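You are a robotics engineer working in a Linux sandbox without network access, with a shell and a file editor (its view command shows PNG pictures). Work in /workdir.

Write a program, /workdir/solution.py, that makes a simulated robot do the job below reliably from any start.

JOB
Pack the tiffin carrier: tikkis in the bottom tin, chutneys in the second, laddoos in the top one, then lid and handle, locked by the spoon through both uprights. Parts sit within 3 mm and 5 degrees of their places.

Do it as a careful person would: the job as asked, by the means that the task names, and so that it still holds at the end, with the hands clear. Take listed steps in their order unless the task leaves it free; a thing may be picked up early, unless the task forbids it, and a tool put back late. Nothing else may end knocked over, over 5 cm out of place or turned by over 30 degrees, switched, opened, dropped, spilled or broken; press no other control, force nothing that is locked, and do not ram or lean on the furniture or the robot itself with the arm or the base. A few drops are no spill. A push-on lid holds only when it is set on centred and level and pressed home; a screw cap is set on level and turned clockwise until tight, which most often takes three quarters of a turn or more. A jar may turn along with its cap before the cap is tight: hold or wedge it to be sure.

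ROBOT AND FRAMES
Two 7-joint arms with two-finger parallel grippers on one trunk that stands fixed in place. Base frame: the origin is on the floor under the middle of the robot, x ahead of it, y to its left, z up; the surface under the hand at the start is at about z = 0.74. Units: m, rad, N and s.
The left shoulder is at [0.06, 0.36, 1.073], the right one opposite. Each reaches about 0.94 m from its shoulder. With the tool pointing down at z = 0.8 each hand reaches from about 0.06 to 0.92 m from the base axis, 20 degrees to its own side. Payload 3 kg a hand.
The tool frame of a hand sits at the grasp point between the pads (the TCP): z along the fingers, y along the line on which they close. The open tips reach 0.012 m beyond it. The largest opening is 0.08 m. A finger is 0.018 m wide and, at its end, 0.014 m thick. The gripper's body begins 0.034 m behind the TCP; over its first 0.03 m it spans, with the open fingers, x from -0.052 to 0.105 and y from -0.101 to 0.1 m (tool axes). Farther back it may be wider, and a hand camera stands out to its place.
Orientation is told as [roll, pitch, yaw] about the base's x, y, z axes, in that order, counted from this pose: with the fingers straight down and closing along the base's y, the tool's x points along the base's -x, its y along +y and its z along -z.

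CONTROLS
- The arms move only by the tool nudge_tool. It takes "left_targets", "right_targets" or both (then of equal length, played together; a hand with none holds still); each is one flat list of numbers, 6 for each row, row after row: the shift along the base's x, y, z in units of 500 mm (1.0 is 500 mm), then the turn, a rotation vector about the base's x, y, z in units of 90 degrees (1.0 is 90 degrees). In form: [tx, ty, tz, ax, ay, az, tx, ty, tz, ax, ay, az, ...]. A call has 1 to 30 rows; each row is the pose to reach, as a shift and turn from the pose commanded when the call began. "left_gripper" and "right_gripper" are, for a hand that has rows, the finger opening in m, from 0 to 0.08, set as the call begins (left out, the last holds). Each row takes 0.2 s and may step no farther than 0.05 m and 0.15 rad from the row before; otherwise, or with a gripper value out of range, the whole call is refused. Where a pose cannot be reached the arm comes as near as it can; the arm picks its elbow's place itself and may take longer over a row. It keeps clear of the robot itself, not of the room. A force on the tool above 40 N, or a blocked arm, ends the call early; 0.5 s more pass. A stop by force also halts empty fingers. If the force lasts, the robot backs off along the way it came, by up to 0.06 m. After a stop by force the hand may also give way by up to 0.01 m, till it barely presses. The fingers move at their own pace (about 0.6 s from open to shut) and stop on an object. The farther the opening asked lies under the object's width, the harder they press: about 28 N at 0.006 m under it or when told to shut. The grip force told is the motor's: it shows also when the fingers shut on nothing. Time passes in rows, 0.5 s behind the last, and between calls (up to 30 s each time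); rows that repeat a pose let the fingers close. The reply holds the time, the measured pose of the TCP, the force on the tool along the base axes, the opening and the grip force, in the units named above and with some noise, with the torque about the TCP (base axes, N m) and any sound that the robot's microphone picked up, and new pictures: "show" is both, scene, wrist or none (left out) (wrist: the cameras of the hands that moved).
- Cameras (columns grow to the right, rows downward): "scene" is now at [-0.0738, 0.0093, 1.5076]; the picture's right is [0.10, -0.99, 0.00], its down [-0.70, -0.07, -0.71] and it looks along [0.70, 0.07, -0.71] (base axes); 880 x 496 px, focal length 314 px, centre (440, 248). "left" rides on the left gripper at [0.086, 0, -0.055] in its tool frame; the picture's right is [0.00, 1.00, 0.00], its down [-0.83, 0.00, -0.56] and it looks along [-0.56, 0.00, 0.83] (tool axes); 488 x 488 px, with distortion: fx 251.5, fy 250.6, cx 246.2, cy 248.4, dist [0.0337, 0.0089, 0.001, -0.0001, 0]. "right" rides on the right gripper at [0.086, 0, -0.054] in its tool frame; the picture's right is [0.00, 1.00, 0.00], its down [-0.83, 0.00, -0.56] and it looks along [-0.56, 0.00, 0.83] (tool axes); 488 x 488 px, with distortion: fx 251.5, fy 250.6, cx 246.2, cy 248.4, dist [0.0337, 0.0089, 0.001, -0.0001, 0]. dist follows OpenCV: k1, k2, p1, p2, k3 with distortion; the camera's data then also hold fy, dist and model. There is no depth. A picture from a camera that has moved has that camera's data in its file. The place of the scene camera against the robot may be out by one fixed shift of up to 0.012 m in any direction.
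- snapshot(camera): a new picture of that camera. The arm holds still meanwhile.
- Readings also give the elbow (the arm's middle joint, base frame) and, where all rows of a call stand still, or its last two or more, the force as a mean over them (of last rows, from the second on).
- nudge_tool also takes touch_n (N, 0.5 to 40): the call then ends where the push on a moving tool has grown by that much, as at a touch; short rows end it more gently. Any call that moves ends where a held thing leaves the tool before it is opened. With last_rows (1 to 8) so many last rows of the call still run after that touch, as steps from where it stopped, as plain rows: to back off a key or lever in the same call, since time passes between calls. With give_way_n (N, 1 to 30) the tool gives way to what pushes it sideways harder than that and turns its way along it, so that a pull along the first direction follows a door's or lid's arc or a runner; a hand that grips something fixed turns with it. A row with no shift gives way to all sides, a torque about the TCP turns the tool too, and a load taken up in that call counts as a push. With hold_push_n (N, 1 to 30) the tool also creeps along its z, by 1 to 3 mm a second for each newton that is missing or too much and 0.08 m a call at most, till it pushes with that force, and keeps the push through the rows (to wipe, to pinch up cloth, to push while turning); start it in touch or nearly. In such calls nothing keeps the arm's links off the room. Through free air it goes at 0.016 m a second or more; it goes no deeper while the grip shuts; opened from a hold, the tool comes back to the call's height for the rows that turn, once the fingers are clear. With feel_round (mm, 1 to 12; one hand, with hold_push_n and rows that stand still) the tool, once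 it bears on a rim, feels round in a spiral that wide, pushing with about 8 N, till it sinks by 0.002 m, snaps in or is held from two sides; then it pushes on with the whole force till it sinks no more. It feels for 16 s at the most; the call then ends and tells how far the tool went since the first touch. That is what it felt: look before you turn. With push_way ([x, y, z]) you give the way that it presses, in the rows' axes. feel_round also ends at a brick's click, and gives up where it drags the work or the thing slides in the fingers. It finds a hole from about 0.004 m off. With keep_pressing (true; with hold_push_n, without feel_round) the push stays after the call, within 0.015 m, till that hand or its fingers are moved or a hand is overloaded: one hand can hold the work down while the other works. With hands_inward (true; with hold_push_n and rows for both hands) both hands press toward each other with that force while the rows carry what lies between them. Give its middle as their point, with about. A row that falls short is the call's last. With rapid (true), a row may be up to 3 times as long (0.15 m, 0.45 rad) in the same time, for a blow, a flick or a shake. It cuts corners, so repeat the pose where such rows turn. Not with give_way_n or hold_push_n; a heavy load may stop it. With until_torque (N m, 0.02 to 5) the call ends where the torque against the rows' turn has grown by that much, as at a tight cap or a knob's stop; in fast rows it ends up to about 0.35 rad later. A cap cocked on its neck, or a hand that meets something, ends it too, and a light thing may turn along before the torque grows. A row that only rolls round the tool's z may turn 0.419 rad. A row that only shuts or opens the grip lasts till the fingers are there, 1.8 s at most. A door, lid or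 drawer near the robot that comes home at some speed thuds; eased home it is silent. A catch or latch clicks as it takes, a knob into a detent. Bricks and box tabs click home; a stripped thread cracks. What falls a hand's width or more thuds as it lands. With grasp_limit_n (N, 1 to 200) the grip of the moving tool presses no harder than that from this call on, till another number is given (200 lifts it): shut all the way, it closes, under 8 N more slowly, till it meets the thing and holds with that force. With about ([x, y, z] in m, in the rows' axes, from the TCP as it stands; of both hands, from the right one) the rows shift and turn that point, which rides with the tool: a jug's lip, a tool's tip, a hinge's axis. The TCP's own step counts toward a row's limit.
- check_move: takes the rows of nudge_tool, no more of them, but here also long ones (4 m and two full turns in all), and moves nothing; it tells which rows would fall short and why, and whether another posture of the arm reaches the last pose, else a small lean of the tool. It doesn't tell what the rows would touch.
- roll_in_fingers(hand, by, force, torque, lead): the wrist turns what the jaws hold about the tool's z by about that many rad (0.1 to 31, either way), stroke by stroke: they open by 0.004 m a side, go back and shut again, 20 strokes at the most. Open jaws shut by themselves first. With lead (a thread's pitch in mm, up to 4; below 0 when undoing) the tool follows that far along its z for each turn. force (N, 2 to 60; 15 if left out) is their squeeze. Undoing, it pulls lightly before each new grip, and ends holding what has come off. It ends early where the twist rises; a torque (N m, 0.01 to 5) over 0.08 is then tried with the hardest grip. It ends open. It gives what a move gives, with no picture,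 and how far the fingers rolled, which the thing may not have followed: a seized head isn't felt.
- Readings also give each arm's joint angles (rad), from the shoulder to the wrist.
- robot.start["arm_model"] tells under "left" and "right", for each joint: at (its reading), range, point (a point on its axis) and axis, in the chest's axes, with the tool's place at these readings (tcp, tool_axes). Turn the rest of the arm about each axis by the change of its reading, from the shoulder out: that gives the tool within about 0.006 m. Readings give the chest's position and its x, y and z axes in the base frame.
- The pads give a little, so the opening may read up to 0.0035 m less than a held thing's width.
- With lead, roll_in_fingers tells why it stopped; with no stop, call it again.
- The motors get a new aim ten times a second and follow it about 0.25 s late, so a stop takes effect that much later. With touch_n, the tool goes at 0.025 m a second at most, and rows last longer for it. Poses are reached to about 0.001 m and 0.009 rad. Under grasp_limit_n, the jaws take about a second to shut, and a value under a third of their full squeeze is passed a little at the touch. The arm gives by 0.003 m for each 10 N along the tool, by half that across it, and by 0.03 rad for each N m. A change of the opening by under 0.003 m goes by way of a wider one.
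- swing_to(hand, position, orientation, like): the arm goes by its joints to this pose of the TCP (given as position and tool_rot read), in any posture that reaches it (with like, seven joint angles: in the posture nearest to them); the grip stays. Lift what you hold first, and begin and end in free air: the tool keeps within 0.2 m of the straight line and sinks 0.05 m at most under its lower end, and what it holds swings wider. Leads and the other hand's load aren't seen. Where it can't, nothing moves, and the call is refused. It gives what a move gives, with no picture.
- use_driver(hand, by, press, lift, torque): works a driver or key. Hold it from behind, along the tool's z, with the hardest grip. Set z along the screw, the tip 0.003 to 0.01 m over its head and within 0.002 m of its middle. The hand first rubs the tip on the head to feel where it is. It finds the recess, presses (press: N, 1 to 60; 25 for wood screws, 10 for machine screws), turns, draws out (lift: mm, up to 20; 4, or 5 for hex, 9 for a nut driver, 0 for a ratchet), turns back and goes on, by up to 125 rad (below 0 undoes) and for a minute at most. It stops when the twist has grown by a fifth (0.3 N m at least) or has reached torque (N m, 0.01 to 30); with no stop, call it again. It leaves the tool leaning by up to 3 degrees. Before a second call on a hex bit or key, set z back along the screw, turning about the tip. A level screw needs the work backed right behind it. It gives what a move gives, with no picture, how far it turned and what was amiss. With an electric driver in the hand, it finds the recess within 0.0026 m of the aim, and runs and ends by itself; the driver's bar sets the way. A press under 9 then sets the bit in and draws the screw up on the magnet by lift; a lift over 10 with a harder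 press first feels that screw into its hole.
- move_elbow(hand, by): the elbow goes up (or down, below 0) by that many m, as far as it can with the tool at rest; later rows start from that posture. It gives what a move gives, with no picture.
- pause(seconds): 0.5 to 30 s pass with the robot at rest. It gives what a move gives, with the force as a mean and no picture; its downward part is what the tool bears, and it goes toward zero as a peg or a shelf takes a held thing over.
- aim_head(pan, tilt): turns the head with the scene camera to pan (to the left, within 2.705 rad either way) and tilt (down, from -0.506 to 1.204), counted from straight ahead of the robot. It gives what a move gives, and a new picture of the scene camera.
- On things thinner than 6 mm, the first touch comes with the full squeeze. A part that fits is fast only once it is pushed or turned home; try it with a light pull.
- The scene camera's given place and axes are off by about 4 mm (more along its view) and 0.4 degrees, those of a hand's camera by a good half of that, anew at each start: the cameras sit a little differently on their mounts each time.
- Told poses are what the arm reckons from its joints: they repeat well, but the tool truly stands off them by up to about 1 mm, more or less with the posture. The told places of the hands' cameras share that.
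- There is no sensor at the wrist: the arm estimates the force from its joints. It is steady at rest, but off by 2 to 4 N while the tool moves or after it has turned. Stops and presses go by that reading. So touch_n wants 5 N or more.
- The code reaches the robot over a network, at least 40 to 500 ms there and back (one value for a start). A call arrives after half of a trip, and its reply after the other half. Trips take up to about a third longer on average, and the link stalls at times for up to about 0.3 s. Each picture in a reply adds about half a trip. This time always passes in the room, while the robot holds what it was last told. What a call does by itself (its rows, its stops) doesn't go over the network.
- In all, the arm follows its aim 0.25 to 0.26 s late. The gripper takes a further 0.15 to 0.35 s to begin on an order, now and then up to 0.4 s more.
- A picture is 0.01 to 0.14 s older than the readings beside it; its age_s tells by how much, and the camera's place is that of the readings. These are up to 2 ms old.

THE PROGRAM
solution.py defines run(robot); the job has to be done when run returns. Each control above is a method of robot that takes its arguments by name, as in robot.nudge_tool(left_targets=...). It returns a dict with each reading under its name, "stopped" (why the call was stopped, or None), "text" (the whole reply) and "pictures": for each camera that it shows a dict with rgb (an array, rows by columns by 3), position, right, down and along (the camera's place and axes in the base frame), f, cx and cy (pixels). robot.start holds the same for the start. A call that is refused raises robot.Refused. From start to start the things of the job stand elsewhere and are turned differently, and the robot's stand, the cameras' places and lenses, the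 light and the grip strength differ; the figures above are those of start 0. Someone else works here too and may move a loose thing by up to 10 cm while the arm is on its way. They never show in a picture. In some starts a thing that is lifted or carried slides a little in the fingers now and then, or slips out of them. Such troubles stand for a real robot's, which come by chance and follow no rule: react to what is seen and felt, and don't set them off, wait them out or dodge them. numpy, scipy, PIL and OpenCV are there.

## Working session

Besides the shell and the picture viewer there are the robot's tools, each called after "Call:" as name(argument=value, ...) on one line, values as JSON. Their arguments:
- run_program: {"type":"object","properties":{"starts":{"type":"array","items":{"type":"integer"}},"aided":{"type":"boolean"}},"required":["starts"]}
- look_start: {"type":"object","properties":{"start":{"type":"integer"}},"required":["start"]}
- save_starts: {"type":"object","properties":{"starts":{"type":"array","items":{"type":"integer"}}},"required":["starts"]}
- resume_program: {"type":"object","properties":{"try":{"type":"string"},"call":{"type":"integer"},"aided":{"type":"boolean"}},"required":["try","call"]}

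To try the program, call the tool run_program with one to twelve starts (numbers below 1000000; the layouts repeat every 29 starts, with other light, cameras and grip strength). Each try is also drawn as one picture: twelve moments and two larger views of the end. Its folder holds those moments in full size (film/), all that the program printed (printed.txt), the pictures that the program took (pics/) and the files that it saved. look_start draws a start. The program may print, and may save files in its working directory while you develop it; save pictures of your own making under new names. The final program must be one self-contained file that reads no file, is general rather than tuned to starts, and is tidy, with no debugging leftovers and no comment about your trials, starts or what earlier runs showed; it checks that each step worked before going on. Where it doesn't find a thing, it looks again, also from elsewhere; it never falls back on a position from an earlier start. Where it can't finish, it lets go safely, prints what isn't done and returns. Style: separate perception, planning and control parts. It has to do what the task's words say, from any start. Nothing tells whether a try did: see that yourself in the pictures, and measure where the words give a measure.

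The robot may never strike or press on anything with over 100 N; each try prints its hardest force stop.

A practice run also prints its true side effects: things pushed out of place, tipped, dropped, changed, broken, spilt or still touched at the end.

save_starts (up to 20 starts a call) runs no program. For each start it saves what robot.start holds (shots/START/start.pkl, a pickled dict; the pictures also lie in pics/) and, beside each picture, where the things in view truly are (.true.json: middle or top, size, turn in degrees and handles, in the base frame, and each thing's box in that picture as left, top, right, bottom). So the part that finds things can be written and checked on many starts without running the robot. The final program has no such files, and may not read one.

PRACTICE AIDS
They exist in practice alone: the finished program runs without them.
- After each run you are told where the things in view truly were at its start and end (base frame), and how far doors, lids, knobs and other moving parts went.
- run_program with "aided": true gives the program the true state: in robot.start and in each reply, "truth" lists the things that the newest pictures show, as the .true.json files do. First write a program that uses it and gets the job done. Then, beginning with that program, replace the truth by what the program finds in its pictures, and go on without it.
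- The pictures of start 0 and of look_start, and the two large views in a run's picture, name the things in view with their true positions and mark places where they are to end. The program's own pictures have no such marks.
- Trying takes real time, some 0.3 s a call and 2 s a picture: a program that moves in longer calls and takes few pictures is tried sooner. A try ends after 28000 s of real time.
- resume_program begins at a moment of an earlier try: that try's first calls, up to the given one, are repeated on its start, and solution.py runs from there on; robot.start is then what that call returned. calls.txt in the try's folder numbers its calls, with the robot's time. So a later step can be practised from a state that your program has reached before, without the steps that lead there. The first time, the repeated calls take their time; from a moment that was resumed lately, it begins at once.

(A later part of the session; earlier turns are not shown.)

```bash
cd /workdir; cat src/40_find.py
```

```text
# ============================================================================
# Perception: finding the things
# ============================================================================

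CELL, MAP_ORIGIN, MAP_SIZE = 0.002, np.array([0.36, -0.66]), (400, 768)
MAP_POINTS = np.dstack([MAP_ORIGIN + CELL * np.dstack(np.indices(MAP_SIZE)), np.zeros(MAP_SIZE)])


def cells_of(points, finer=1):
    """Index of the table map's cell under each point; the map's border stands for beyond."""
    return tuple(((points[..., k] - MAP_ORIGIN[k]) * (finer / CELL) + 0.5).astype(int)
                 .clip(0, finer * MAP_SIZE[k] - 1) for k in (0, 1))


def peaks(scores, count, apart):
    """The highest cells of a table map that lie apart, each with its place and score."""
    scores = scores.astype(np.float32)
    for _ in range(count):
        cell = np.unravel_index(scores.argmax(), MAP_SIZE)
        yield cell, MAP_ORIGIN + CELL * np.array(cell), scores[cell]
        cv2.circle(scores, (int(cell[1]), int(cell[0])), round(apart / CELL), -1e9, -1)


class Overlay:
    """Several views laid over one another on level planes, to search the whole table."""

    def __init__(self, views):
        self.views, self._spectra = views, {}

    def spectrum(self, z):
        """Fourier transform of the views' edges on a plane, as doubled-angle complex numbers."""
        if z not in self._spectra:
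            field, voters = np.zeros(MAP_SIZE, np.complex64), np.zeros(MAP_SIZE, np.float32)
            for view in self.views:
                strength, rays = view.edge_rays()
                if view.eye[2] > z + 0.05:
                    a, b = view.eye + rays * ((z - view.eye[2]) / rays[..., 2:])
                    way = (b - a) @ [1, 1j, 0]
                    np.add.at(field, cells_of((a + b) / 2), strength * (way / abs(way)) ** 2
                              * np.minimum(abs(way) / CELL, 1))
                    voters += np.kron(view.shows(MAP_POINTS[4::8, 4::8] + z * Z), np.ones((8, 8), bool))
            field[[0, -1]] = field[:, [0, -1]] = 0
            field = ndimage.gaussian_filter(field, 0.9) / (voters + 1.5)
            self._spectra[z] = fft.fft2(field)
        return self._spectra[z]

    def search(self, shape, heights, yaws=(0.0,), count=4, where=True):
        """The level poses at which a shape's level edges are best borne out."""
        edges = shape.edges(np.array([-1.0, 0.0, 50.0]))
        edges = edges[np.abs(edges[:, 5]) < 0.1]
        layers = np.rint(edges[:, 2] / 0.003).astype(int)
        best, choice = np.zeros(MAP_SIZE), np.zeros((*MAP_SIZE, 2))
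        for yaw in yaws:
            turned = moved_edges(level_pose((0, 0, 0), yaw), edges)
            stencils = {}
            for layer in set(layers):
                part, stencil = turned[layers == layer], np.zeros(MAP_SIZE, np.complex64)
                np.add.at(stencil, tuple(np.rint(part[:, :2] / CELL).astype(int).T),
                          (part[:, 3:5] @ [1, 1j]) ** 2)
                stencils[layer] = fft.fft2(stencil).conj()
            for z in heights:
                scores = fft.ifft2(sum(self.spectrum(round(z + 0.003 * layer, 3)) * stencil
                                       for layer, stencil in stencils.items())).real
                choice[scores > best] = z, yaw
                best = np.maximum(best, scores)
        return [level_pose((*place, choice[cell][0]), choice[cell][1])
                for cell, place, _ in peaks(best * where, count, 0.06)]

    def patches(self, tint, z, count):
        """Middles of the patches that have a colour in many of the views that show them."""
        votes, voters = np.zeros(MAP_SIZE), np.zeros(MAP_SIZE)
        for view in self.views:
            pixels = cv2.resize(view.project(MAP_POINTS[2::5, 1::3] + z * Z), MAP_SIZE[::-1])
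            free = view.sample(view.free, pixels) / 255
            votes += free * view.sample(view.tinted(tint).rgb[..., 0], pixels) / 255
            voters += free
        solid = (votes > 0.3 * np.maximum(voters, 2)).astype(np.uint8)
        depth = cv2.GaussianBlur(cv2.distanceTransform(solid, cv2.DIST_L2, 5), (0, 0), 1) * CELL
        return [np.array([*place, z]) for _, place, size in peaks(depth, count, 0.028) if size > 0.007]


def spread_of(shift=0.01, height=0.005, tilt=0.1, yaw=0.2):
    return [shift, shift, height, tilt, tilt, yaw]


FLAT = spread_of(height=1e-5, tilt=1e-5)


def away_from(things, distance):
    """Mask of the table map's cells that are at least that far from the things."""
    places = MAP_POINTS[..., :2]
    return np.all([norm(places - thing.position[:2]) > distance for thing in things], 0)


def nearest_views(views, point, count, blockers=()):
    showing = [view for view in views if view.shows(point[None], blockers)[0]]
    return sorted(showing, key=lambda view: norm(view.eye - point))[:count]


def best_fit(shape, poses, views, spread, blockers=()):
    """The best of the fits that begin at the given poses."""
    views = [view.tinted(shape.tint) for view in views]
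    fits = [fit_edges(shape.edges, pose, views, spread, blockers=blockers) for pose in poses]
    return max(fits, key=lambda fit: fit.support * fit.count / (fit.count + 20))


def leanings(pose, angle, count=6):
    """The pose, and the pose leaning by an angle to all sides."""
    return [pose] + [stepped(pose, np.r_[0, 0, 0, angle * heading(2 * np.pi * k / count)])
                     for k in range(count)]


def pick_apart(found, counts, apart, least):
    """Turns the best (shape, fit) pairs into things: so many of a shape, none in another's place."""
    things = []
    for shape, fit in sorted(found, key=lambda pair: -pair[1].support):
        if (fit.support > least and fit.count > 30
                and sum(thing.shape is shape for thing in things) < counts[shape]
                and all(norm(thing.position - fit.pose[:3, 3]) > apart for thing in things)):
            things.append(Thing(shape, fit.pose))
            things[-1].fit = fit  # DBG
    return things


def seat(frame, level):
    """Where a part of the stack belongs in the frame."""
    return frame.pose @ make_pose(SEAT_HEIGHTS[level] * Z)


def fit_vessel(shape, pose, views, blockers=()):
    """A tin or the lid near a pose, upright or leaning."""
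    grid = pose_grid(pose, x=(0.009, 0.003), y=(0.009, 0.003), z=(0.012, 0.004),
                     rx=(10 * DEG, 5 * DEG), ry=(10 * DEG, 5 * DEG))
    starts = distinct(rank_poses(shape.edges, grid, views, most=60), 3, 0.006)
    return best_fit(shape, [pose, *starts], views, spread_of(), blockers)


def find_carrier(overlay):
    """The frame, known by its uprights, and what is stacked in it."""
    found = []
    for level, shape in enumerate([FRAME, TIN, TIN, TIN, LID], -1):
        z = TABLE_Z + (FRAME_FLOOR + level * TIN_PITCH if level >= 0 else 0)
        for pose in overlay.search(shape, [z], count=3 if level < 1 else 1):
            hidden = [Thing(TIN, shifted(pose, -k * TIN_PITCH * Z))
                      for k in range(shape is LID, level + 1)]
            views = nearest_views(overlay.views, pose[:3, 3], 8)
            start = level_pose((*pose[:2, 3], TABLE_Z), 90 * DEG)
            start = rank_poses(UPRIGHTS, pose_grid(start, rz=(90 * DEG, 1.5 * DEG)), views)[0]
            frame = best_fit(FRAME, [start], views, FLAT, hidden)
            posts = fit_edges(UPRIGHTS, frame.pose, views, FLAT, (2,), hidden)
            if posts.support < 0.3:
                continue
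            top = frame if level < 0 else fit_vessel(shape, pose, views)
            if -0.004 < top.pose[2, 3] - z < 0.008:
                found.append((posts.support * top.support, level, frame.pose, Thing(shape, top.pose)))
    if not found:
        return None, []
    _, level, pose, top = max(found, key=lambda entry: entry[0])
    frame = Thing(FRAME, pose)
    frame.found = [(round(f[0], 2), f[1]) for f in found]  # DBG
    return frame, [Thing(TIN, seat(frame, k)) for k in range(level)] + [top] * (level >= 0)


def find_vessels(overlay, counts, known):
    """The tins and the lid that stand about."""
    found = []
    for shape in (TIN, LID):
        for pose in overlay.search(shape, ticks(TABLE_Z, MAT_Z, 0.007), count=2 + counts[shape],
                                   where=away_from(known, 0.1)) if counts[shape] else []:
            fit = fit_vessel(shape, pose, nearest_views(overlay.views, pose[:3, 3], 6), known)
            if TABLE_Z - 0.004 < fit.pose[2, 3] < MAT_Z + 0.008:
                found.append((shape, fit))
    return pick_apart(found, counts, 0.1, 0.4)


def find_furnishings(overlay, known):
    """The two mats, and the card that stands behind them."""
    things, yaws = [], np.arange(-30, 31) * DEG
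    ahead = MAP_POINTS[..., 0]
    for _ in MATS:
        poses = overlay.search(MATS[0], [TABLE_Z], yaws, 6,
                               away_from(things, 0.35) & (ahead > 0.6) & (ahead < 0.9))
        found = [(shape, best_fit(shape, [pose @ make_pose(y * Y) for pose in poses for y in ys],
                                  overlay.views, FLAT, known))
                 for shape, ys in zip(MATS, [(0,), (-0.01, 0.01)])]
        things += pick_apart(found, dict.fromkeys(MATS, 1), 1.0, 0.35)
    poses = [rank_poses(CARD.edges, pose_grid(pose, x=(0.009, 0.003), y=(0.15, 0.003)), overlay.views)[0]
             for pose in overlay.search(CARD, [TABLE_Z], yaws, 4, ahead > 0.89)]
    return things + pick_apart([(CARD, best_fit(CARD, poses, overlay.views, FLAT, known))],
                               {CARD: 1}, 0, 0.3)


def find_tool(overlay, shape, heights, known):
    """The handle or the spoon, lying about level at one of the heights."""
    yaws = np.arange(0, 360 if shape is SPOON else 180, 1.5) * DEG
    fits = [best_fit(shape, [pose], nearest_views(overlay.views, pose[:3, 3], 6), spread_of(tilt=0.02), known)
            for pose in overlay.search(shape, heights, yaws, 6)]
    return pick_apart([(shape, fit) for fit in fits], {shape: 1}, 0, 0.6)


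def find_food(overlay, counts, z, known, where=lambda place: True):
    """Pieces of food that rest at about that height."""
    found = []
    for tint in dict.fromkeys(shape.tint for shape in counts):
        shapes = [shape for shape in counts if shape.tint == tint]
        above = 0.014 if tint == "orange" else 0.028
        for place in filter(where, overlay.patches(tint, z + above, 6 * len(shapes))):
            views = nearest_views(overlay.views, place, 5, known)
            for shape in shapes:
                tinted = [view.tinted(tint) for view in views]
                grid = pose_grid(level_pose((*place[:2], z + shape.height / 2)),
                                 x=(0.012, 0.003), y=(0.012, 0.003), z=(0.009, 0.003))
                start = rank_poses(shape.edges, grid, tinted, 2.0, known, 30)[0]
                fit = best_fit(shape, leanings(start, (65 if shape is LADDOO else 25) * DEG),
                               views, spread_of(tilt=0.3, yaw=1e-3), known)
                if abs(fit.pose[2, 3] - start[2, 3]) < 0.012:
                    found.append((shape, fit))
    return pick_apart(found, counts, 0.022, 0.45)


def follow(thing, views, blockers, spread):
    """Finds a thing again near where it was. Tells whether it is there."""
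    tinted = [view.tinted(thing.shape.tint) for view in views]
    grid = pose_grid(thing.pose, x=(spread[0], 0.0015), y=(spread[1], 0.0015))
    start = rank_poses(thing.shape.edges, grid, tinted, blockers=blockers)[0]
    fit = best_fit(thing.shape, [thing.pose, start], views, spread, blockers)
    print("follow", thing.shape.name, (step_between(thing.pose, fit.pose) * 1e3).round(1), round(fit.support, 2), fit.count)  # DBG
    if fit.support < 0.4 or fit.count < 12:
        return False
    thing.pose = fit.pose
    return True


def fit_in_hand(shape, in_hand, tool, views, blockers=()):
    """Where a held thing is in the tool frame, or None if the views don't show it there."""
    back, views = inverse(in_hand), [view.tinted(shape.tint) for view in views]
    if isinstance(shape, FoodShape):
        spread = [2e-4, 2e-4, 5e-4, 1e-3, 1e-3, 1e-3]
        grid = pose_grid(tool, x=(0.008, 0.002), z=(0.008, 0.002))
    elif shape is SPOON:
        spread = [2e-3, 2e-3, 2e-3, 0.002, 0.05, 0.01] if len(views) > 1 else [1e-3, 2e-5, 1e-3, 1e-3, 0.05, 1e-4]
        grid = pose_grid(tool, x=(0.003, 0.003), z=(0.004, 0.001), ry=(12 * DEG, 0.5 * DEG))
    else:
        spread = [2e-3, 1e-4, 2e-3, 0.03, 0.05, 0.002]
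        grid = pose_grid(tool, x=(0.004, 0.002), z=(0.006, 0.002), rx=(7.5 * DEG, 1.5 * DEG),
                         ry=(9 * DEG, 1.5 * DEG))

    def model(eye):
        return moved_edges(in_hand, shape.edges(apply(back, eye)))

    starts = distinct(rank_poses(model, grid, views, 2.0, blockers, 70), 3, 0.003)
    fits = [fit_edges(model, start, views, spread, blockers=blockers) for start in [tool, *starts]]
    fit = max(fits, key=lambda fit: fit.support + 0.15 * (fit is fits[0])
              - 15 * norm(step_between(tool, fit.pose)[:3]))
    print("in hand", shape.name, (step_between(np.eye(4), inverse(tool) @ fit.pose) * 1e3).round(1), round(fit.support, 2), fit.count)  # DBG
    return inverse(tool) @ fit.pose @ in_hand if fit.support > 0.25 else None


def find_on_lid(shape, frame, views, blockers):
    """The handle on the uprights, or the spoon in their holes, however far it has gone home."""
    if shape is HANDLE:
        grid = pose_grid(shifted(seat(frame, 4), 0.01 * Z), z=(0.012, 0.002),
                         rx=(10 * DEG, 5 * DEG), ry=(8 * DEG, 2 * DEG))
    else:
        grid = pose_grid(seat(frame, 5) @ make_pose(-0.03 * X), x=(0.045, 0.0015), y=(0.0015, 0.0015))
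    starts = distinct(rank_poses(shape.edges, grid, views, blockers=blockers), 4, 0.003)
    fit = best_fit(shape, starts, views, spread_of(tilt=0.01), blockers)
    print("on lid", shape.name, (step_between(np.eye(4), inverse(frame.pose) @ fit.pose) * 1e3).round(1), round(fit.support, 2), fit.count)  # DBG
    return pick_apart([(shape, fit)], {shape: 1}, 0, 0.55)


def levelled(pose, z=None):
    position = pose[:3, 3] if z is None else (*pose[:2, 3], z)
    return make_pose(position, turn_onto(pose[:3, 2], Z) @ pose[:3, :3])


class Scene:
    """Everything on the table: the carrier as far as it is built, and what lies about."""

    def __init__(self, views, furnishings=()):
        overlay = Overlay(views)
        self.furnishings, self.loose, self.packed = list(furnishings), [], []
        self.frame, self.stack = find_carrier(overlay)
        if self.frame is None:
            return
        begun = len(self.stack)
        self.loose += find_vessels(overlay, {TIN: max(0, 3 - begun), LID: begun < 4}, self.things)
        self.furnishings = self.furnishings or find_furnishings(overlay, self.things)
        for shape in (HANDLE, SPOON):
            if len(self.stack) == STACK.index(shape):
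                near = nearest_views(views, seat(self.frame, 4)[:3, 3], 6)
                self.stack += find_on_lid(shape, self.frame, near, self.blockers())
        if 0 < len(self.stack) < 6 and not self.is_seated(self.stack[-1], len(self.stack) - 1):
            self.loose.insert(0, self.stack.pop())
        blockers = self.blockers()
        wanted = {shape: len(places) for menu in MENU[max(0, begun - 1):]
                  for shape, places in menu.items()}
        if 0 < begun == len(self.stack) < 4:
            self.count_packed(overlay)
        self.loose += find_food(overlay, wanted, TABLE_Z + 0.007, blockers, lambda place: (
            not self.stack or norm(place[:2] - self.frame.position[:2]) > TIN_RADIUS))
        for shape in (HANDLE, SPOON):
            for heights in ([REST_Z], [TABLE_Z, MAT_Z]):
                if not any(thing.shape is shape for thing in self.things):
                    self.loose += find_tool(overlay, shape, heights, blockers)
        for thing in self.loose:
            self.rest(thing)

    @property
    def things(self):
        return [self.frame, *self.stack, *self.packed, *self.loose, *self.furnishings]

    def besides(self, *left_out):
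        return [thing for thing in self.things if thing not in left_out]

    def blockers(self, thing=None):
        """What may hide a thing from a camera."""
        return [other for other in self.besides(thing) if other.shape not in MATS and (
            thing is None or flat_distance(thing.pose, other.pose) < 0.17)]

    def floor_z(self, points):
        """The height of the table or the mat under points."""
        points = np.asarray(points) * (1, 1, 0) + (TABLE_Z + 0.001) * Z
        covered = [mat.hides(100 * Z, points) for mat in self.furnishings if mat.shape in MATS]
        return np.where(np.any(covered, 0), MAT_Z, TABLE_Z)

    def rest(self, thing):
        """Levels a thing's pose where the thing must be lying flat on what is under it."""
        shape = thing.shape
        if isinstance(shape, FoodShape):
            floors = self.floor_z(thing.position + revolved([(0, 0), (shape.radius - 0.003, 0)]))
            z = floors[0] + shape.height / 2
            if (floors[0] == floors.max() and abs(thing.position[2] - z) < 0.005
                    and tilt_of(thing.pose) < (40 if shape is LADDOO else 24) * DEG):
                thing.pose = levelled(thing.pose, z)
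        elif tilt_of(thing.pose) < 3 * DEG:
            z = min((TABLE_Z, MAT_Z, REST_Z), key=lambda z: abs(z - thing.position[2]))
            thing.pose = levelled(thing.pose, z if abs(z - thing.position[2]) < 0.003 else None)

    def is_seated(self, vessel, level):
        step = step_between(seat(self.frame, level), vessel.pose)
        print("seated?", level, (step[:3] * 1e3).round(1), round(tilt_of(vessel.pose) / DEG, 1))  # DBG
        return norm(step[:2]) < 0.004 and step[2] < 0.0025 and tilt_of(vessel.pose) < (1.6 if level < 4 else 4) * DEG

    def count_packed(self, overlay):
        """Finds the food in the top tin."""
        tin, self.packed = self.stack[-1], []
        wanted = {shape: len(places) for shape, places in MENU[len(self.stack) - 1].items()}
        self.packed = find_food(overlay, wanted, tin.position[2] + TIN_FLOOR, [self.frame, tin],
                                lambda place: norm(place[:2] - tin.position[:2]) < TIN_RADIUS)
        for food in self.packed:
            z = tin.position[2] + TIN_FLOOR + food.shape.height / 2
            if food.position[2] < z + 0.004:
                flat = best_fit(food.shape, [level_pose((*food.position[:2], z))],
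                                nearest_views(overlay.views, food.position, 5, [tin]), FLAT, [self.frame, tin])
                print("flat", round(flat.support, 2), round(food.fit.support, 2), round(tilt_of(food.pose) / DEG))  # DBG
                food.pose = flat.pose if flat.support > 0.45 else food.pose
        print("packed", [(f.shape.name, (apply(inverse(seat(self.frame, len(self.stack) - 1)), f.position) * 1e3).round(1).tolist(), round(tilt_of(f.pose) / DEG)) for f in self.packed])  # DBG
```

```bash
cd /workdir; cat src/50_plan.py
```

```text
# ============================================================================
# Planning: room and reach
# ============================================================================

SHOULDERS = {"left": np.array([0.06, 0.36, 1.073]), "right": np.array([0.06, -0.36, 1.073])}
MIDDLE_TWIST = {"left": -45 * DEG, "right": 45 * DEG}
CAMERA_PLACE, CAMERA_DEPRESSION = np.array([0.086, 0, -0.054]), 56 * DEG
CARRY_Z = 0.822
MARGINS = np.array([1, 2, 3, 5, 8, 12, 22])  # sideways clearances, in mm
MARGIN_COSTS = np.array([6, 3.7, 2.2, 1, 0.4, 0.1, 0])
LIFT_COST = 400


def tapered(spacing, *sections):
    """Points on the end and sides of a block whose sections are (z, x from, x to, y from, y to)."""
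    def slab(z, x0, x1, y0, y1, filled=False):
        points = Box((x0, y0, z), (x1, y1, z)).skin(spacing)
        rim = np.isin(points[:, 0], (x0, x1)) | np.isin(points[:, 1], (y0, y1))
        return np.unique(points[rim | filled], axis=0)

    return np.vstack([slab(*sections[0], filled=True)] + [
        slab(*section) for a, b in zip(sections, sections[1:])
        for section in np.linspace(a, b, len(ticks(b[0], a[0], spacing)))[1:]])


FINGER = tapered(0.003, (0.012, -0.009, 0.009, 0, 0.014), (-0.004, -0.009, 0.009, 0, 0.015),
                 (-0.025, -0.0105, 0.0105, 0, 0.0264), (-0.034, -0.0105, 0.0105, 0, 0.0264))
HAND_BODY = np.vstack([
    tapered(0.005, (-0.0335, -0.016, 0.016, -0.099, 0.099), (-0.038, -0.020, 0.020, -0.103, 0.103),
            (-0.107, -0.027, 0.027, -0.103, 0.103)),
    tapered(0.005, *[(z, -0.054, -0.028, -0.018, 0.018) for z in (-0.043, -0.082)]),  # drive
    tapered(0.005, *[(z, 0.071, 0.109, -0.023, 0.023) for z in (-0.046, -0.082)]),  # camera
    tapered(0.005, *[(z, 0.028, 0.075, -0.012, 0.012) for z in (-0.066, -0.09)]),  # its stalk
    tapered(0.005, *[(z, -0.040, 0.040, 0.02, 0.089) for z in (-0.110, -0.145)]),  # wrist's bulge
    Cup(0.047, -0.17, -0.107, -0.107).skin(0.005)])


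def hand_points(opening):
    """Points on the hand, in the tool frame."""
    finger = FINGER + opening / 2 * Y
    return np.vstack([finger, finger * (1, -1, 1), HAND_BODY])


def twist_of(side, tools):
    """How far the last joint is from the middle of its range, roughly."""
    yaw = np.arctan2(-tools[..., 1, 0] - tools[..., 0, 1], tools[..., 1, 1] - tools[..., 0, 0])
    return wrap(yaw - bearing(tools[..., :3, 3] - SHOULDERS[side]) - MIDDLE_TWIST[side])


def wrist_of(side, tools):
    """The middle of the wrist and the axis that it bends about."""
    axis = tools[..., :3, 2]
    behind = tools[..., :3, 3] - 0.207 * axis
    hinge = unit(np.cross(axis, SHOULDERS[side] - behind))
    return behind + 0.088 * np.cross(hinge, axis), hinge


def posture_cost(side, tools):
    """0 for a comfortable pose, more near the arm's limits, infinite beyond them."""
    to_wrist = wrist_of(side, tools)[0] - SHOULDERS[side]
    strains = np.array([(norm(to_wrist) - 0.66) / 0.048, (0.42 - norm(to_wrist)) / 0.15,
                        (abs(twist_of(side, tools)) - 120 * DEG) / (32 * DEG),
                        (-0.2 - (unit(to_wrist) * tools[..., :3, 2]).sum(-1)) / 0.3]).clip(0)
    return np.where(strains.max(0) > 1, np.inf, 3 * (strains ** 2).sum(0)
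                    + 0.05 * abs(twist_of(side, tools) + MIDDLE_TWIST[side]))


class Relief:
    """The height of what stands on the table, per square mm, widened by each of the margins."""

    def __init__(self, things):
        heights = np.full(2 * np.array(MAP_SIZE), TABLE_Z, np.float32)
        for thing in things:
            skin = thing.skin()
            np.maximum.at(heights, cells_of(skin, 2), skin[:, 2].astype(np.float32))
        layers = []
        for step in np.diff(MARGINS, prepend=0):
            disc = norm(np.dstack(np.mgrid[-step:step + 1, -step:step + 1])) <= step + 0.45
            layers.append(heights := cv2.dilate(heights, disc.astype(np.uint8)))
        self.layers = np.dstack(layers)

    def heights(self, points):
        return self.layers[cells_of(points, 2)]

    def lifts(self, side, tools, points):
        """Per tool pose and margin: how far a hand with these points must rise to be clear."""
        points = points @ tools[:, :3, :3].transpose(0, 2, 1) + tools[:, None, :3, 3]
        wrist, hinge = wrist_of(side, tools)
        barrel = np.stack([wrist + along * hinge + across * np.cross(hinge, Z) - 0.056 * Z
                           for along in np.linspace(-0.1, 0.1, 7) for across in (-0.02, 0.02)], 1)
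        return np.maximum((self.heights(points) - points[..., 2:].astype(np.float32)).max(1) + 0.0012,
                          (self.heights(barrel)[..., -1:] - barrel[..., 2:]).max(1))

    def cheapest(self, side, tools, points, most_lift):
        """Of several tool poses the best: its cost, the lift that it needs, and its index."""
        costs, lifts = posture_cost(side, tools), np.zeros(len(tools))
        totals = costs.copy()
        for thinning, count in [(29, len(tools)), (5, 48), (1, 16)]:
            order = np.argsort(totals)
            kept = order[:count][np.isfinite(totals[order[:count]])]
            totals[:] = np.inf
            if len(kept):
                needed = self.lifts(side, tools[kept], points[::thinning]).clip(0)
                prices = np.where(needed > most_lift, np.inf, MARGIN_COSTS + LIFT_COST * needed)
                totals[kept] = costs[kept] + prices.min(1)
                lifts[kept] = needed[np.arange(len(kept)), prices.argmin(1)]
        return totals.min(), lifts[totals.argmin()], totals.argmin()

    def gate(self, side, tool, points):
        """The roomiest pose a little above a tight one, to come and go by."""
        offsets = revolved([(0, 0.055), (0.004, 0.055), (0.008, 0.055)], 0.005)
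        gates = np.array([shifted(tool, offset) for offset in offsets])
        return gates[(self.lifts(side, gates, points) <= 0).sum(1).argmax()]

    def route(self, side, start, goal, points):
        """A path that rises from the start, passes over everything and comes down on the goal."""
        stops = [start, goal]
        twist = twist_of(side, goal) - twist_of(side, start)
        twist += wrap(bearing(goal[:3, 3] - SHOULDERS[side]) - bearing(start[:3, 3] - SHOULDERS[side]))
        if abs(twist) > 2.4:
            upright = turn(twist / 2 * Z) @ turn_onto(start[:3, 2], -Z) @ start[:3, :3]
            stops.insert(1, make_pose((start[:3, 3] + goal[:3, 3]) / 2, upright))
        path = [start] + [blend(a, b, share) for a, b in zip(stops, stops[1:])
                          for share in np.linspace(0, 1, 21)[1:]]
        needed = [tool[2, 3] + max(0, lift + 0.015, CARRY_Z - apply(tool, points)[:, 2].min())
                  for tool, lift in zip(path, self.lifts(side, np.array(path), points[::3])[:, -1])]
        needed = ndimage.maximum_filter1d(needed, 3)
        needed = np.minimum(np.maximum.accumulate(needed), np.maximum.accumulate(needed[::-1])[::-1])
        return [shifted(tool, (z - tool[2, 3]) * Z) for tool, z in zip(path, needed)] + [goal]


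# ============================================================================
# Planning: grips
# ============================================================================

ALL_SPINS = np.arange(0, 360, 3) * DEG


class Grip:
    """A way to hold a shape: the spot on it, where on the pads that lies, and the hand's lean."""

    def __init__(self, spot, width, pad=(0, 0, 0), yaw=0, pitch=0, roll=0, spins=ALL_SPINS,
                 force=200, room=0.016, slack=0.0, cost=0.0):
        lean = turn(yaw * DEG * Z) @ turn(roll * DEG * X) @ turn(pitch * DEG * Y)
        self.tool = make_pose(spot, lean @ TOOL_DOWN) @ make_pose(-np.array(pad))
        self.width, self.spins, self.force, self.slack = width, spins, force, slack
        self.opening, self.release = width + room, width + 0.004
        self.cost = cost + (np.hypot(pitch, roll) / 25) ** 2


def food_grips(shape, height, depth, pitches, offsets=(0,)):
    return [Grip((0, 0, height), 2 * shape.radius, (offset * np.sign(pitch), 0, depth), pitch=pitch,
                 force=10, room=room, slack=0.002, cost=cost + 300 * offset)
            for pitch in pitches for offset in offsets for room, cost in [(0.016, 0), (0.007, 2)]]


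def rim_grips(height, depth):
    return [Grip((0, TIN_WALL / 2 - TIN_RADIUS, height - depth), TIN_WALL, pitch=pitch, room=0.014)
            for pitch in (0, -10, 10, -20, 20, -30, 30)]


GRIPS = {
    TIKKI: food_grips(TIKKI, 0.0, 0.005, (0, -11, -14, -17, -20, -30, 11, 14, 17, 20, 30),
                      (0, 0.003)),
    LADDOO: food_grips(LADDOO, 0.0, 0.005, np.arange(-45, 46, 9)),
    MINT: food_grips(MINT, 0.012, 0.006, np.arange(-40, 41, 8)),
    TAMARIND: food_grips(TAMARIND, 0.012, 0.006, np.arange(-40, 41, 8)),
    TIN: rim_grips(TIN_HEIGHT, 0.013),
    LID: rim_grips(LID_HEIGHT, -0.004),
    FRAME: [Grip((UPRIGHT_X, 0, 0.146), 0.0025, yaw=yaw, pitch=pitch, spins=(0, np.pi), room=0.02)
            for yaw in (-90, 90) for pitch in (0, -15, 15, -30, 30)],
    HANDLE: [Grip(GRIP_Z * Z, 2 * GRIP_RADIUS, 0.003 * Z, pitch=pitch, roll=roll, spins=(0, np.pi),
                  room=0.024, cost=abs(pitch) / 15)
             for pitch in (0, -20, 20) for roll in (0, -15, 15, -30, 30, -45, 45)],
    SPOON: [Grip((along - STEM_HALF, 0, STEM_HEIGHT / 2), STEM_WIDTH, depth * Z, pitch=pitch,
                 spins=(0,), room=0.012)
            for along, depth, pitch in [(0.012, 0.008, 0), (0.0125, 0.0035, -30)]],
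}
SPOON_MIDDLE_GRIPS = [Grip((along, 0, STEM_HEIGHT / 2), STEM_WIDTH, 0.008 * Z, yaw=yaw, roll=roll,
                           spins=(0,), room=0.012, slack=0.003, cost=20 * (along + 0.04))
                      for along in (-0.04, -0.02) for yaw in (0, 180)
                      for roll in (0, -8, 8, -16, 16, -24, 24, -32, 32)]


def spun(pose, spins):
    """A pose turned about its own z, by one angle or by each of several."""
    turns = np.tile(np.eye(4), np.shape(spins) + (1, 1))
    turns[..., :3, :3] = turn(np.multiply.outer(spins, Z))
    return pose @ turns


class Transfer:
    """How one hand moves one thing: the grip, the thing's spin at both ends, and lifts."""

    def __init__(self, cost, side, grip, spin, raised, goal, goal_spin, drop):
        self.cost, self.side, self.grip, self.spin, self.raised = cost, side, grip, spin, raised
        self.goal, self.goal_spin, self.drop = goal, goal_spin, drop


def plan_transfer(relief, thing, goals, most_drop=0.0, sides=("right", "left"), grips=None):
    """The cheapest way to bring a thing to one of the goal poses, or None."""
    best = None
    for grip in sorted(grips or GRIPS[thing.shape], key=lambda grip: grip.cost):
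        taking, leaving = hand_points(grip.opening), hand_points(grip.release)
        holds = spun(np.eye(4), grip.spins) @ grip.tool
        for side in sides:
            cost = grip.cost + 0.7 * sides.index(side)
            if best and cost >= best.cost:
                continue
            take, raised, first = relief.cheapest(side, thing.pose @ holds, taking, grip.slack)
            if take == np.inf or best and cost + take >= best.cost:
                continue
            ends = np.vstack([shifted(goal, raised * Z) @ holds for goal in goals])
            leave, drop, last = relief.cheapest(side, ends, leaving, most_drop)
            if cost + take + leave < (best.cost if best else np.inf):
                best = Transfer(cost + take + leave, side, grip, grip.spins[first], raised,
                                last // len(holds), grip.spins[last % len(holds)], drop)
    return best


# ============================================================================
# Planning: places
# ============================================================================

def free_distance(things):
    """Per cell of the table map: how far the nearest of the things is."""
    free = np.ones(MAP_SIZE, np.uint8)
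    for thing in things:
        free[cells_of(thing.skin())] = 0
    return cv2.distanceTransform(free, cv2.DIST_L2, 5) * CELL


def working_area(scene, inset):
    """Mask of the table map's cells on the mats or between them, that far in from their ends."""
    corners = np.vstack([mat.skin()[::500] for mat in scene.furnishings if mat.shape in MATS])
    area = np.zeros(MAP_SIZE, np.uint8)
    cv2.fillConvexPoly(area, cv2.convexHull(np.int32(cells_of(corners)).T[:, ::-1].copy()), 1)
    return cv2.distanceTransform(area, cv2.DIST_L2, 5) * CELL > inset


def viewpoint(scene, side, target, distance, depression, azimuths=ALL_SPINS[::5]):
    """A free tool pose from which a hand's camera looks down on a point at some angle."""
    tools = []
    for azimuth, above in itertools.product(azimuths, (0, 12 * DEG, 24 * DEG)):
        pitch = np.clip(depression - above - CAMERA_DEPRESSION, -40 * DEG, 0)
        rotation = turn(azimuth * Z) @ turn(pitch * Y) @ TOOL_DOWN
        eye = target - distance * (np.cos(depression) * heading(azimuth) - np.sin(depression) * Z)
        tools.append(make_pose(eye - rotation @ CAMERA_PLACE, rotation))
    cost, _, best = Relief(scene.things).cheapest(side, np.array(tools), hand_points(0.08) + 0.015 * Z, 0)
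    return tools[best] if cost < np.inf else None


def spoon_place(scene):
    """Where the spoon can lie on the handle's rests, with room for the fingers next to the bowl."""
    mat = next(thing for thing in scene.furnishings if thing.shape is MATS[0])
    x, y = HANDLE_RESTS[0]
    return mat.pose @ level_pose((x, y - 0.031 + STEM_HALF, REST_Z - TABLE_Z), 90 * DEG)


def frame_stand(scene):
    """Where the empty frame should stand for both arms to work at it, or None if it does."""
    frame = scene.frame
    beside_mats, beside_things = (free_distance(things) - 0.072
                                  for things in (scene.furnishings, scene.loose))
    far = np.max([norm(MAP_POINTS[..., :2] - shoulder[:2]) for shoulder in SHOULDERS.values()], 0)
    costs = (far.clip(0.68) + 3 * (0.015 - beside_mats).clip(0) + (0.04 - beside_things).clip(0)
             + 0.1 * norm(MAP_POINTS[..., :2] - frame.position[:2]))
    askew = wrap(bearing(frame.pose[:3, 0]) - 90 * DEG, np.pi)
    allowed = (beside_mats > 0.006) & (beside_things > 0.012) & working_area(scene, 0.05)
    _, place, merit = next(peaks(np.where(allowed, -costs, -9), 1, 0.01))
    if merit == -9 or abs(askew) < 15 * DEG and costs[cells_of(frame.position)] + merit < 0.03:
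        return None
    return level_pose((*place, TABLE_Z), 90 * DEG)


def parking_places(scene, thing):
    """Free, flat places near a thing, where it can be stood upright and gripped anew."""
    others = [other for other in scene.besides(thing) if other.shape not in MATS]
    floors = scene.floor_z(MAP_POINTS)
    flat = ndimage.maximum_filter(floors, 35) == ndimage.minimum_filter(floors, 35)
    far = np.max([norm(MAP_POINTS[..., :2] - shoulder[:2]) for shoulder in SHOULDERS.values()], 0)
    merits = 3 * free_distance(others).clip(0, 0.06) + free_distance([scene.frame]).clip(0, 0.1) - far
    allowed = flat & working_area(scene, 0.005) & (free_distance(others) > thing.shape.radius + 0.01)
    return [level_pose((*place, floors[cell] + thing.shape.height / 2))
            for cell, place, merit in peaks(np.where(allowed, merits, -9), 2, 0.04) if merit > -9]


def food_places(scene, shape):
    """The places of a kind of food in the top tin."""
    level = len(scene.stack) - 1
    floor = seat(scene.frame, level)
    floor[:2, 3] = scene.stack[-1].position[:2]
    return [floor @ make_pose((*place, TIN_FLOOR + shape.height / 2)) for place in MENU[level][shape]]
```

```bash
cd /workdir; cat src/30_shapes.py
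```

```text
# ============================================================================
# Perception: the shapes of the things
# ============================================================================
# Food has its origin in its middle, everything else in the middle of its
# underside. The uprights, the handle and the spoon lie along their x.

TABLE_Z, MAT_Z, REST_Z = 0.740, 0.752, 0.764
TIN_RADIUS, TIN_WALL, TIN_HEIGHT, LID_HEIGHT = 0.066, 0.0025, 0.048, 0.018
TIN_FLOOR, TIN_PITCH, FRAME_FLOOR = 0.003, 0.042, 0.003
UPRIGHT_X, UPRIGHT_TOP, HOLE_Z = 0.070, 0.168, 0.153
GRIP_Z, GRIP_RADIUS = 0.0385, 0.008
STEM_HALF, STEM_WIDTH, STEM_HEIGHT = 0.0905, 0.008, 0.003
CARD_SLOPE = np.array([np.sin(30 * DEG), 0, np.cos(30 * DEG)])
CLOCKWISE = np.array([(1, 1), (1, -1), (-1, -1), (-1, 1), (1, 1)])


def ticks(low, high, spacing):
    return np.linspace(low, high, int(np.ceil((high - low) / spacing)) + 1)


class Box:
    """A solid block between two corners."""

    def __init__(self, a, b):
        self.low, self.high = np.minimum(a, b), np.maximum(a, b)

    def hides(self, eye, points):
        sight = eye - points + 1e-12
        a, b = (self.low + 2e-4 - points) / sight, (self.high - 2e-4 - points) / sight
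        return np.minimum(a, b).max(-1).clip(0) < np.maximum(a, b).min(-1).clip(None, 1)

    def skin(self, spacing=0.0015):
        axes = [ticks(low, high, spacing) for low, high in zip(self.low, self.high)]
        faces = [np.meshgrid(*[a[[0, -1]] if k == flat else a for k, a in enumerate(axes)])
                 for flat in range(3)]
        return np.vstack([np.reshape(face, (3, -1)).T for face in faces])


class Cup:
    """An upright round wall, closed by a floor at some height."""

    def __init__(self, radius, low, high, floor, wall=0.0):
        self.radius, self.low, self.high, self.floor, self.wall = radius, low, high, floor, wall

    def hides(self, eye, points):
        sight = eye - points + 1e-12
        start, way = points[..., :2], sight[..., :2]
        a, b = (way ** 2).sum(-1), (start * way).sum(-1)
        square = b * b - a * ((start ** 2).sum(-1) - self.radius ** 2)
        share = (self.floor - points[..., 2]) / sight[..., 2]
        hidden = (share > 0) & (share < 1) & (norm(start + share[..., None] * way) < self.radius)
        for side in (-1, 1):
            share = (-b + side * np.sqrt(square.clip(0))) / a
            z = points[..., 2] + share * sight[..., 2]
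            hidden |= (square > 0) & (share > 0) & (share < 1) & (z > self.low) & (z < self.high)
        return hidden

    def skin(self, spacing=0.0015):
        rings = [(r, self.floor) for r in ticks(0, self.radius, spacing)]
        rings += itertools.product({self.radius - self.wall / 2, self.radius + self.wall / 2},
                                   ticks(self.low, self.high, max(spacing, 0.005)))
        return revolved(rings, spacing)


def revolved(rings, spacing=0.003):
    """Points on rings given as (radius, height)."""
    return np.vstack([ring_edges(r, z, int(2 * np.pi * r / spacing) + 1)[:, :3] for r, z in rings])


def outline_edges(points, eye, spacing=0.002, sign=0):
    """The outline of a convex body, given by points on it. Sign 1: it is the brighter side."""
    local = (points - eye) @ turn_onto(Z, unit(eye - points.mean(0)))
    flat = (local[:, :2] / -local[:, 2:]).astype(np.float32)
    hull = cv2.convexHull(1000 * flat, returnPoints=False).ravel()
    corners = points[np.r_[hull, hull[0]]]
    lengths = np.r_[0, np.cumsum(norm(np.diff(flat[np.r_[hull, hull[0]]], axis=0)))]
    marks = ticks(0, lengths[-1], spacing / -local[:, 2].mean())
    ends = np.stack([np.interp(marks, lengths, column) for column in corners.T], -1)
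    return np.c_[(ends[1:] + ends[:-1]) / 2, unit(np.diff(ends, axis=0)),
                 np.full(len(ends) - 1, sign)]


def plate_model(chains, thickness, spacing=0.002, sign=0):
    """A plate's silhouette as a function of the eye; the plate lies to the chains' left."""
    middle = np.vstack([chain_edges(np.array(chain, float), spacing, sign) for chain in chains])
    outward = np.cross(middle[:, 3:6], thickness)

    def silhouette(eye):
        sight, edges = eye - middle[:, :3], middle.copy()
        facing = np.sign(sight @ thickness)
        edges[:, :3] -= np.outer(facing * np.sign((outward * sight).sum(1)), thickness / 2)
        edges[:, 6] *= facing
        return edges

    return silhouette


class Shape:
    """What a kind of thing looks like and the room that it takes."""

    def __init__(self, name, solids, all_edges, tint=None):
        self.name, self.solids, self.all_edges, self.tint = name, solids, all_edges, tint
        self.skin = np.vstack([solid.skin() for solid in solids]).astype(np.float32)

    def hides(self, eye, points):
        return np.any([solid.hides(eye, points) for solid in self.solids], 0)

    def edges(self, eye):
        edges = self.all_edges(eye)
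        return edges[~self.hides(eye, edges[:, :3])]


def tin_shape(name, height):
    rim = height - 0.0008
    rings = np.vstack([ring_edges(0.0659, rim, sign=1), ring_edges(0.0637, rim, sign=-1),
                       ring_edges(TIN_RADIUS, 0.006, 60), ring_edges(0.0596, TIN_FLOOR, 60, sign=1)])

    def all_edges(eye):
        half = np.arccos(min(1, TIN_RADIUS / max(norm(eye[:2]), 1e-6)))
        sides = TIN_RADIUS * heading(bearing(eye) + np.array([-half, half] if half > 0.4 else []))
        return np.vstack([rings, *(line_edges(side + 0.008 * Z, side + height * Z, 0.004)
                                   for side in sides)])

    return Shape(name, [Cup(TIN_RADIUS - TIN_WALL / 2, 0.0, rim - 2e-4, 0.002, TIN_WALL)], all_edges)


def uprights_model(low):
    """The uprights from some height up, with their holes."""
    def model(chains, spacing):
        return plate_model([[(side * UPRIGHT_X, y, z) for y, z in chain]
                            for chain in chains for side in (-1, 1)], 0.0025 * X, spacing)

    half = 0.00915
    sides = model([[(half, low), (half, 0.145)], [(-half, 0.145), (-half, low)]], 0.004)
    tip = [(half, 0.145), (half, 0.161), (0.00375, UPRIGHT_TOP)]
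    tips = model([tip + [(-y, z) for y, z in tip[::-1]], CLOCKWISE * (0.0056, 0.003) + (0, HOLE_Z)],
                 0.0015)
    return lambda eye: np.vstack([sides(eye), tips(eye)])


def frame_shape():
    rings = np.vstack([ring_edges(0.0693, 0.0055, 90), ring_edges(0.066, 0.0055, 90),
                       ring_edges(0.0633, FRAME_FLOOR, 90)])
    posts = [Box((side * 0.06875, -half, low), (side * 0.07125, half, high)) for side in (-1, 1)
             for half, low, high in [(0.009, 0, 0.150), (0.009, 0.156, 0.161),
                                     (0.0037, 0.160, UPRIGHT_TOP)]]
    return Shape("frame", [Cup(0.068, 0, 0.005, 0.002), *posts],
                 lambda eye: np.vstack([rings, UPRIGHTS(eye)]))


def handle_shape():
    quarter = np.array([(0.080, 0.011), (0.0788, 0.0138), (0.076, 0.015)])
    outline = np.vstack([quarter, quarter[::-1] * (-1, 1), -quarter, quarter[::-1] * (1, -1),
                         quarter[:1]])
    slots = [CLOCKWISE * (0.0024, 0.0104) + (side * UPRIGHT_X, 0) for side in (-1, 1)]
    plate = plate_model([[(x, y, 0.00125) for x, y in chain] for chain in (outline, *slots)],
                        0.0025 * Z)
    grip = revolved([(GRIP_RADIUS, -0.045), (GRIP_RADIUS, 0.045)], 0.002)[:, ::-1] + GRIP_Z * Z
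    solids = [Box((-0.067, -0.015, 0), (0.067, 0.015, 0.0025)),
              Box((-0.045, -0.0056, GRIP_Z - 0.0056), (0.045, 0.0056, GRIP_Z + 0.0056)),
              *(Box((side * 0.073, -0.012, 0), (side * 0.079, 0.012, 0.0025)) for side in (-1, 1))]
    return Shape("handle", solids, lambda eye: np.vstack([plate(eye), outline_edges(grip, eye)]))


def spoon_shape():
    """The spoon; its origin is under the middle of the stem, and x points to the tip."""
    side = np.array([(0.002 - STEM_HALF, -STEM_WIDTH / 2), (STEM_HALF - 0.008, -STEM_WIDTH / 2),
                     (STEM_HALF, -0.0015)])
    stem = plate_model([[(x, y, STEM_HEIGHT / 2) for x, y in [*side, *side[::-1] * (1, -1)]]],
                       STEM_HEIGHT * Z, 0.003)
    bowl = revolved([(0.023, STEM_HEIGHT), (0.0225, 0.001), (0.016, -0.0025), (0.003, -0.005)])
    bowl = bowl * (1, 0.71, 1) - (STEM_HALF + 0.023) * X

    def all_edges(eye):
        outline = outline_edges(bowl, eye, 0.001)
        return np.vstack([stem(eye), outline[outline[:, 0] < -STEM_HALF - 0.002]])

    return Shape("spoon", [Box((-STEM_HALF, -0.004, 0), (STEM_HALF - 0.008, 0.004, STEM_HEIGHT)),
                           Box((-0.129, -0.011, 0.0005), (-0.098, 0.011, 0.0025))], all_edges)


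def card_shape():
    """The standing instruction card; x points from the middle of its foot to its back."""
    rows = [line_edges(up * CARD_SLOPE - half * Y, up * CARD_SLOPE + half * Y, 0.008)
            for up, half in [(0.004, 0.21), (0.012, 0.2), (0.0995, 0.2), (0.187, 0.2)]]
    columns = [line_edges(y * Y + 0.012 * CARD_SLOPE, y * Y + 0.27 * CARD_SLOPE, 0.008)
               for y in (-0.21, -0.201, -0.1005, 0, 0.1005, 0.201, 0.21)]
    layers = [Box((z * np.tan(30 * DEG) + 0.002, -0.209, z - 0.02), (0.16, 0.209, z))
              for z in ticks(0.02, 0.26, 0.02)]
    return Shape("card", layers, lambda eye: np.vstack(rows + columns))


def mat_shape(width, rests=()):
    """A mat, with the wooden rests that are fixed on it."""
    outline = [(0.155 * x, width / 2 * y, 0.006) for x, y in CLOCKWISE[::-1]]
    solids = [Box((x - 0.018, y - 0.004, 0), (x + 0.018, y + 0.004, REST_Z - TABLE_Z))
              for x, y in rests]
    solids.append(Box((-0.155, -width / 2, 0), (0.155, width / 2, MAT_Z - TABLE_Z)))
    return Shape("mat", solids, plate_model([outline], 0.012 * Z, 0.006, sign=-1))


class FoodShape(Shape):
    """A round piece of food, known by the outline of its coloured part."""

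    def __init__(self, name, tint, height, profile, coloured_from):
        """The profile lists (radius, height) from the foot to the top."""
        self.radius, self.height = max(r for r, _ in profile), height
        super().__init__(name, [Cup(self.radius, -height / 2, height / 2, height / 2)], None, tint)
        rings = chain_edges([(r, z, 0) for r, z in [*profile, (0, height / 2)]], 0.001)[:, :2]
        self.skin = revolved(rings, 0.0015)
        self.coloured = revolved([(r, z) for r, z in profile if z >= coloured_from])

    def edges(self, eye):
        return outline_edges(self.coloured, eye, 0.003, sign=1)


TIN, LID = tin_shape("tin", TIN_HEIGHT), tin_shape("lid", LID_HEIGHT)
UPRIGHTS = uprights_model(0.012)
FRAME, HANDLE, SPOON = frame_shape(), handle_shape(), spoon_shape()
FRAME_TOP = Shape("frame", FRAME.solids, uprights_model(0.12))
CARD = card_shape()
SPOON_RESTS, HANDLE_RESTS = [(0.113, -0.094), (0.113, 0.030)], [(0.038, -0.099), (0.038, 0.010)]
MATS = [mat_shape(0.33, SPOON_RESTS + HANDLE_RESTS), mat_shape(0.31)]
TIKKI = FoodShape("tikki", "orange", 0.017, [
    (0.018, -0.0085), (0.0203, -0.0065), (0.0213, -0.0025), (0.0213, 0.0025), (0.0203, 0.0065),
    (0.018, 0.0085)], -1)
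LADDOO = FoodShape("laddoo", "orange", 0.033, [
    (0.013, -0.0163), (0.0178, -0.003), *(0.0167 * heading(np.arange(0, 90, 12) * DEG)[:, :2])], 0)
MINT, TAMARIND = (FoodShape(name, tint, 0.032, [
    (0.020, -0.016), (0.0243, 0.0055), (0.025, 0.008), (0.0245, 0.0145), (0.0232, 0.016)], 0.005)
    for name, tint in [("mint chutney", "green"), ("tamarind chutney", "red")])

STACK = [TIN, TIN, TIN, LID, HANDLE, SPOON]
SEAT_HEIGHTS = [0.003, 0.045, 0.087, 0.129, 0.147, 0.150]
SQUARE = CLOCKWISE[:4]
MENU = [{TIKKI: 0.024 * SQUARE},  # per tin: its food, and the food's places as the card shows them
        {MINT: [(0.029, 0.0)], TAMARIND: [(-0.029, 0.0)]},
        {LADDOO: 0.0235 * SQUARE}]


class Thing:
    """A shape at a pose."""

    def __init__(self, shape, pose):
        self.shape, self.pose = shape, pose

    @property
    def position(self):
        return self.pose[:3, 3]

    def hides(self, eye, points):
        back = inverse(self.pose)
        return self.shape.hides(apply(back, eye), apply(back, points))

    def skin(self):
        return apply(self.pose, self.shape.skin)
```

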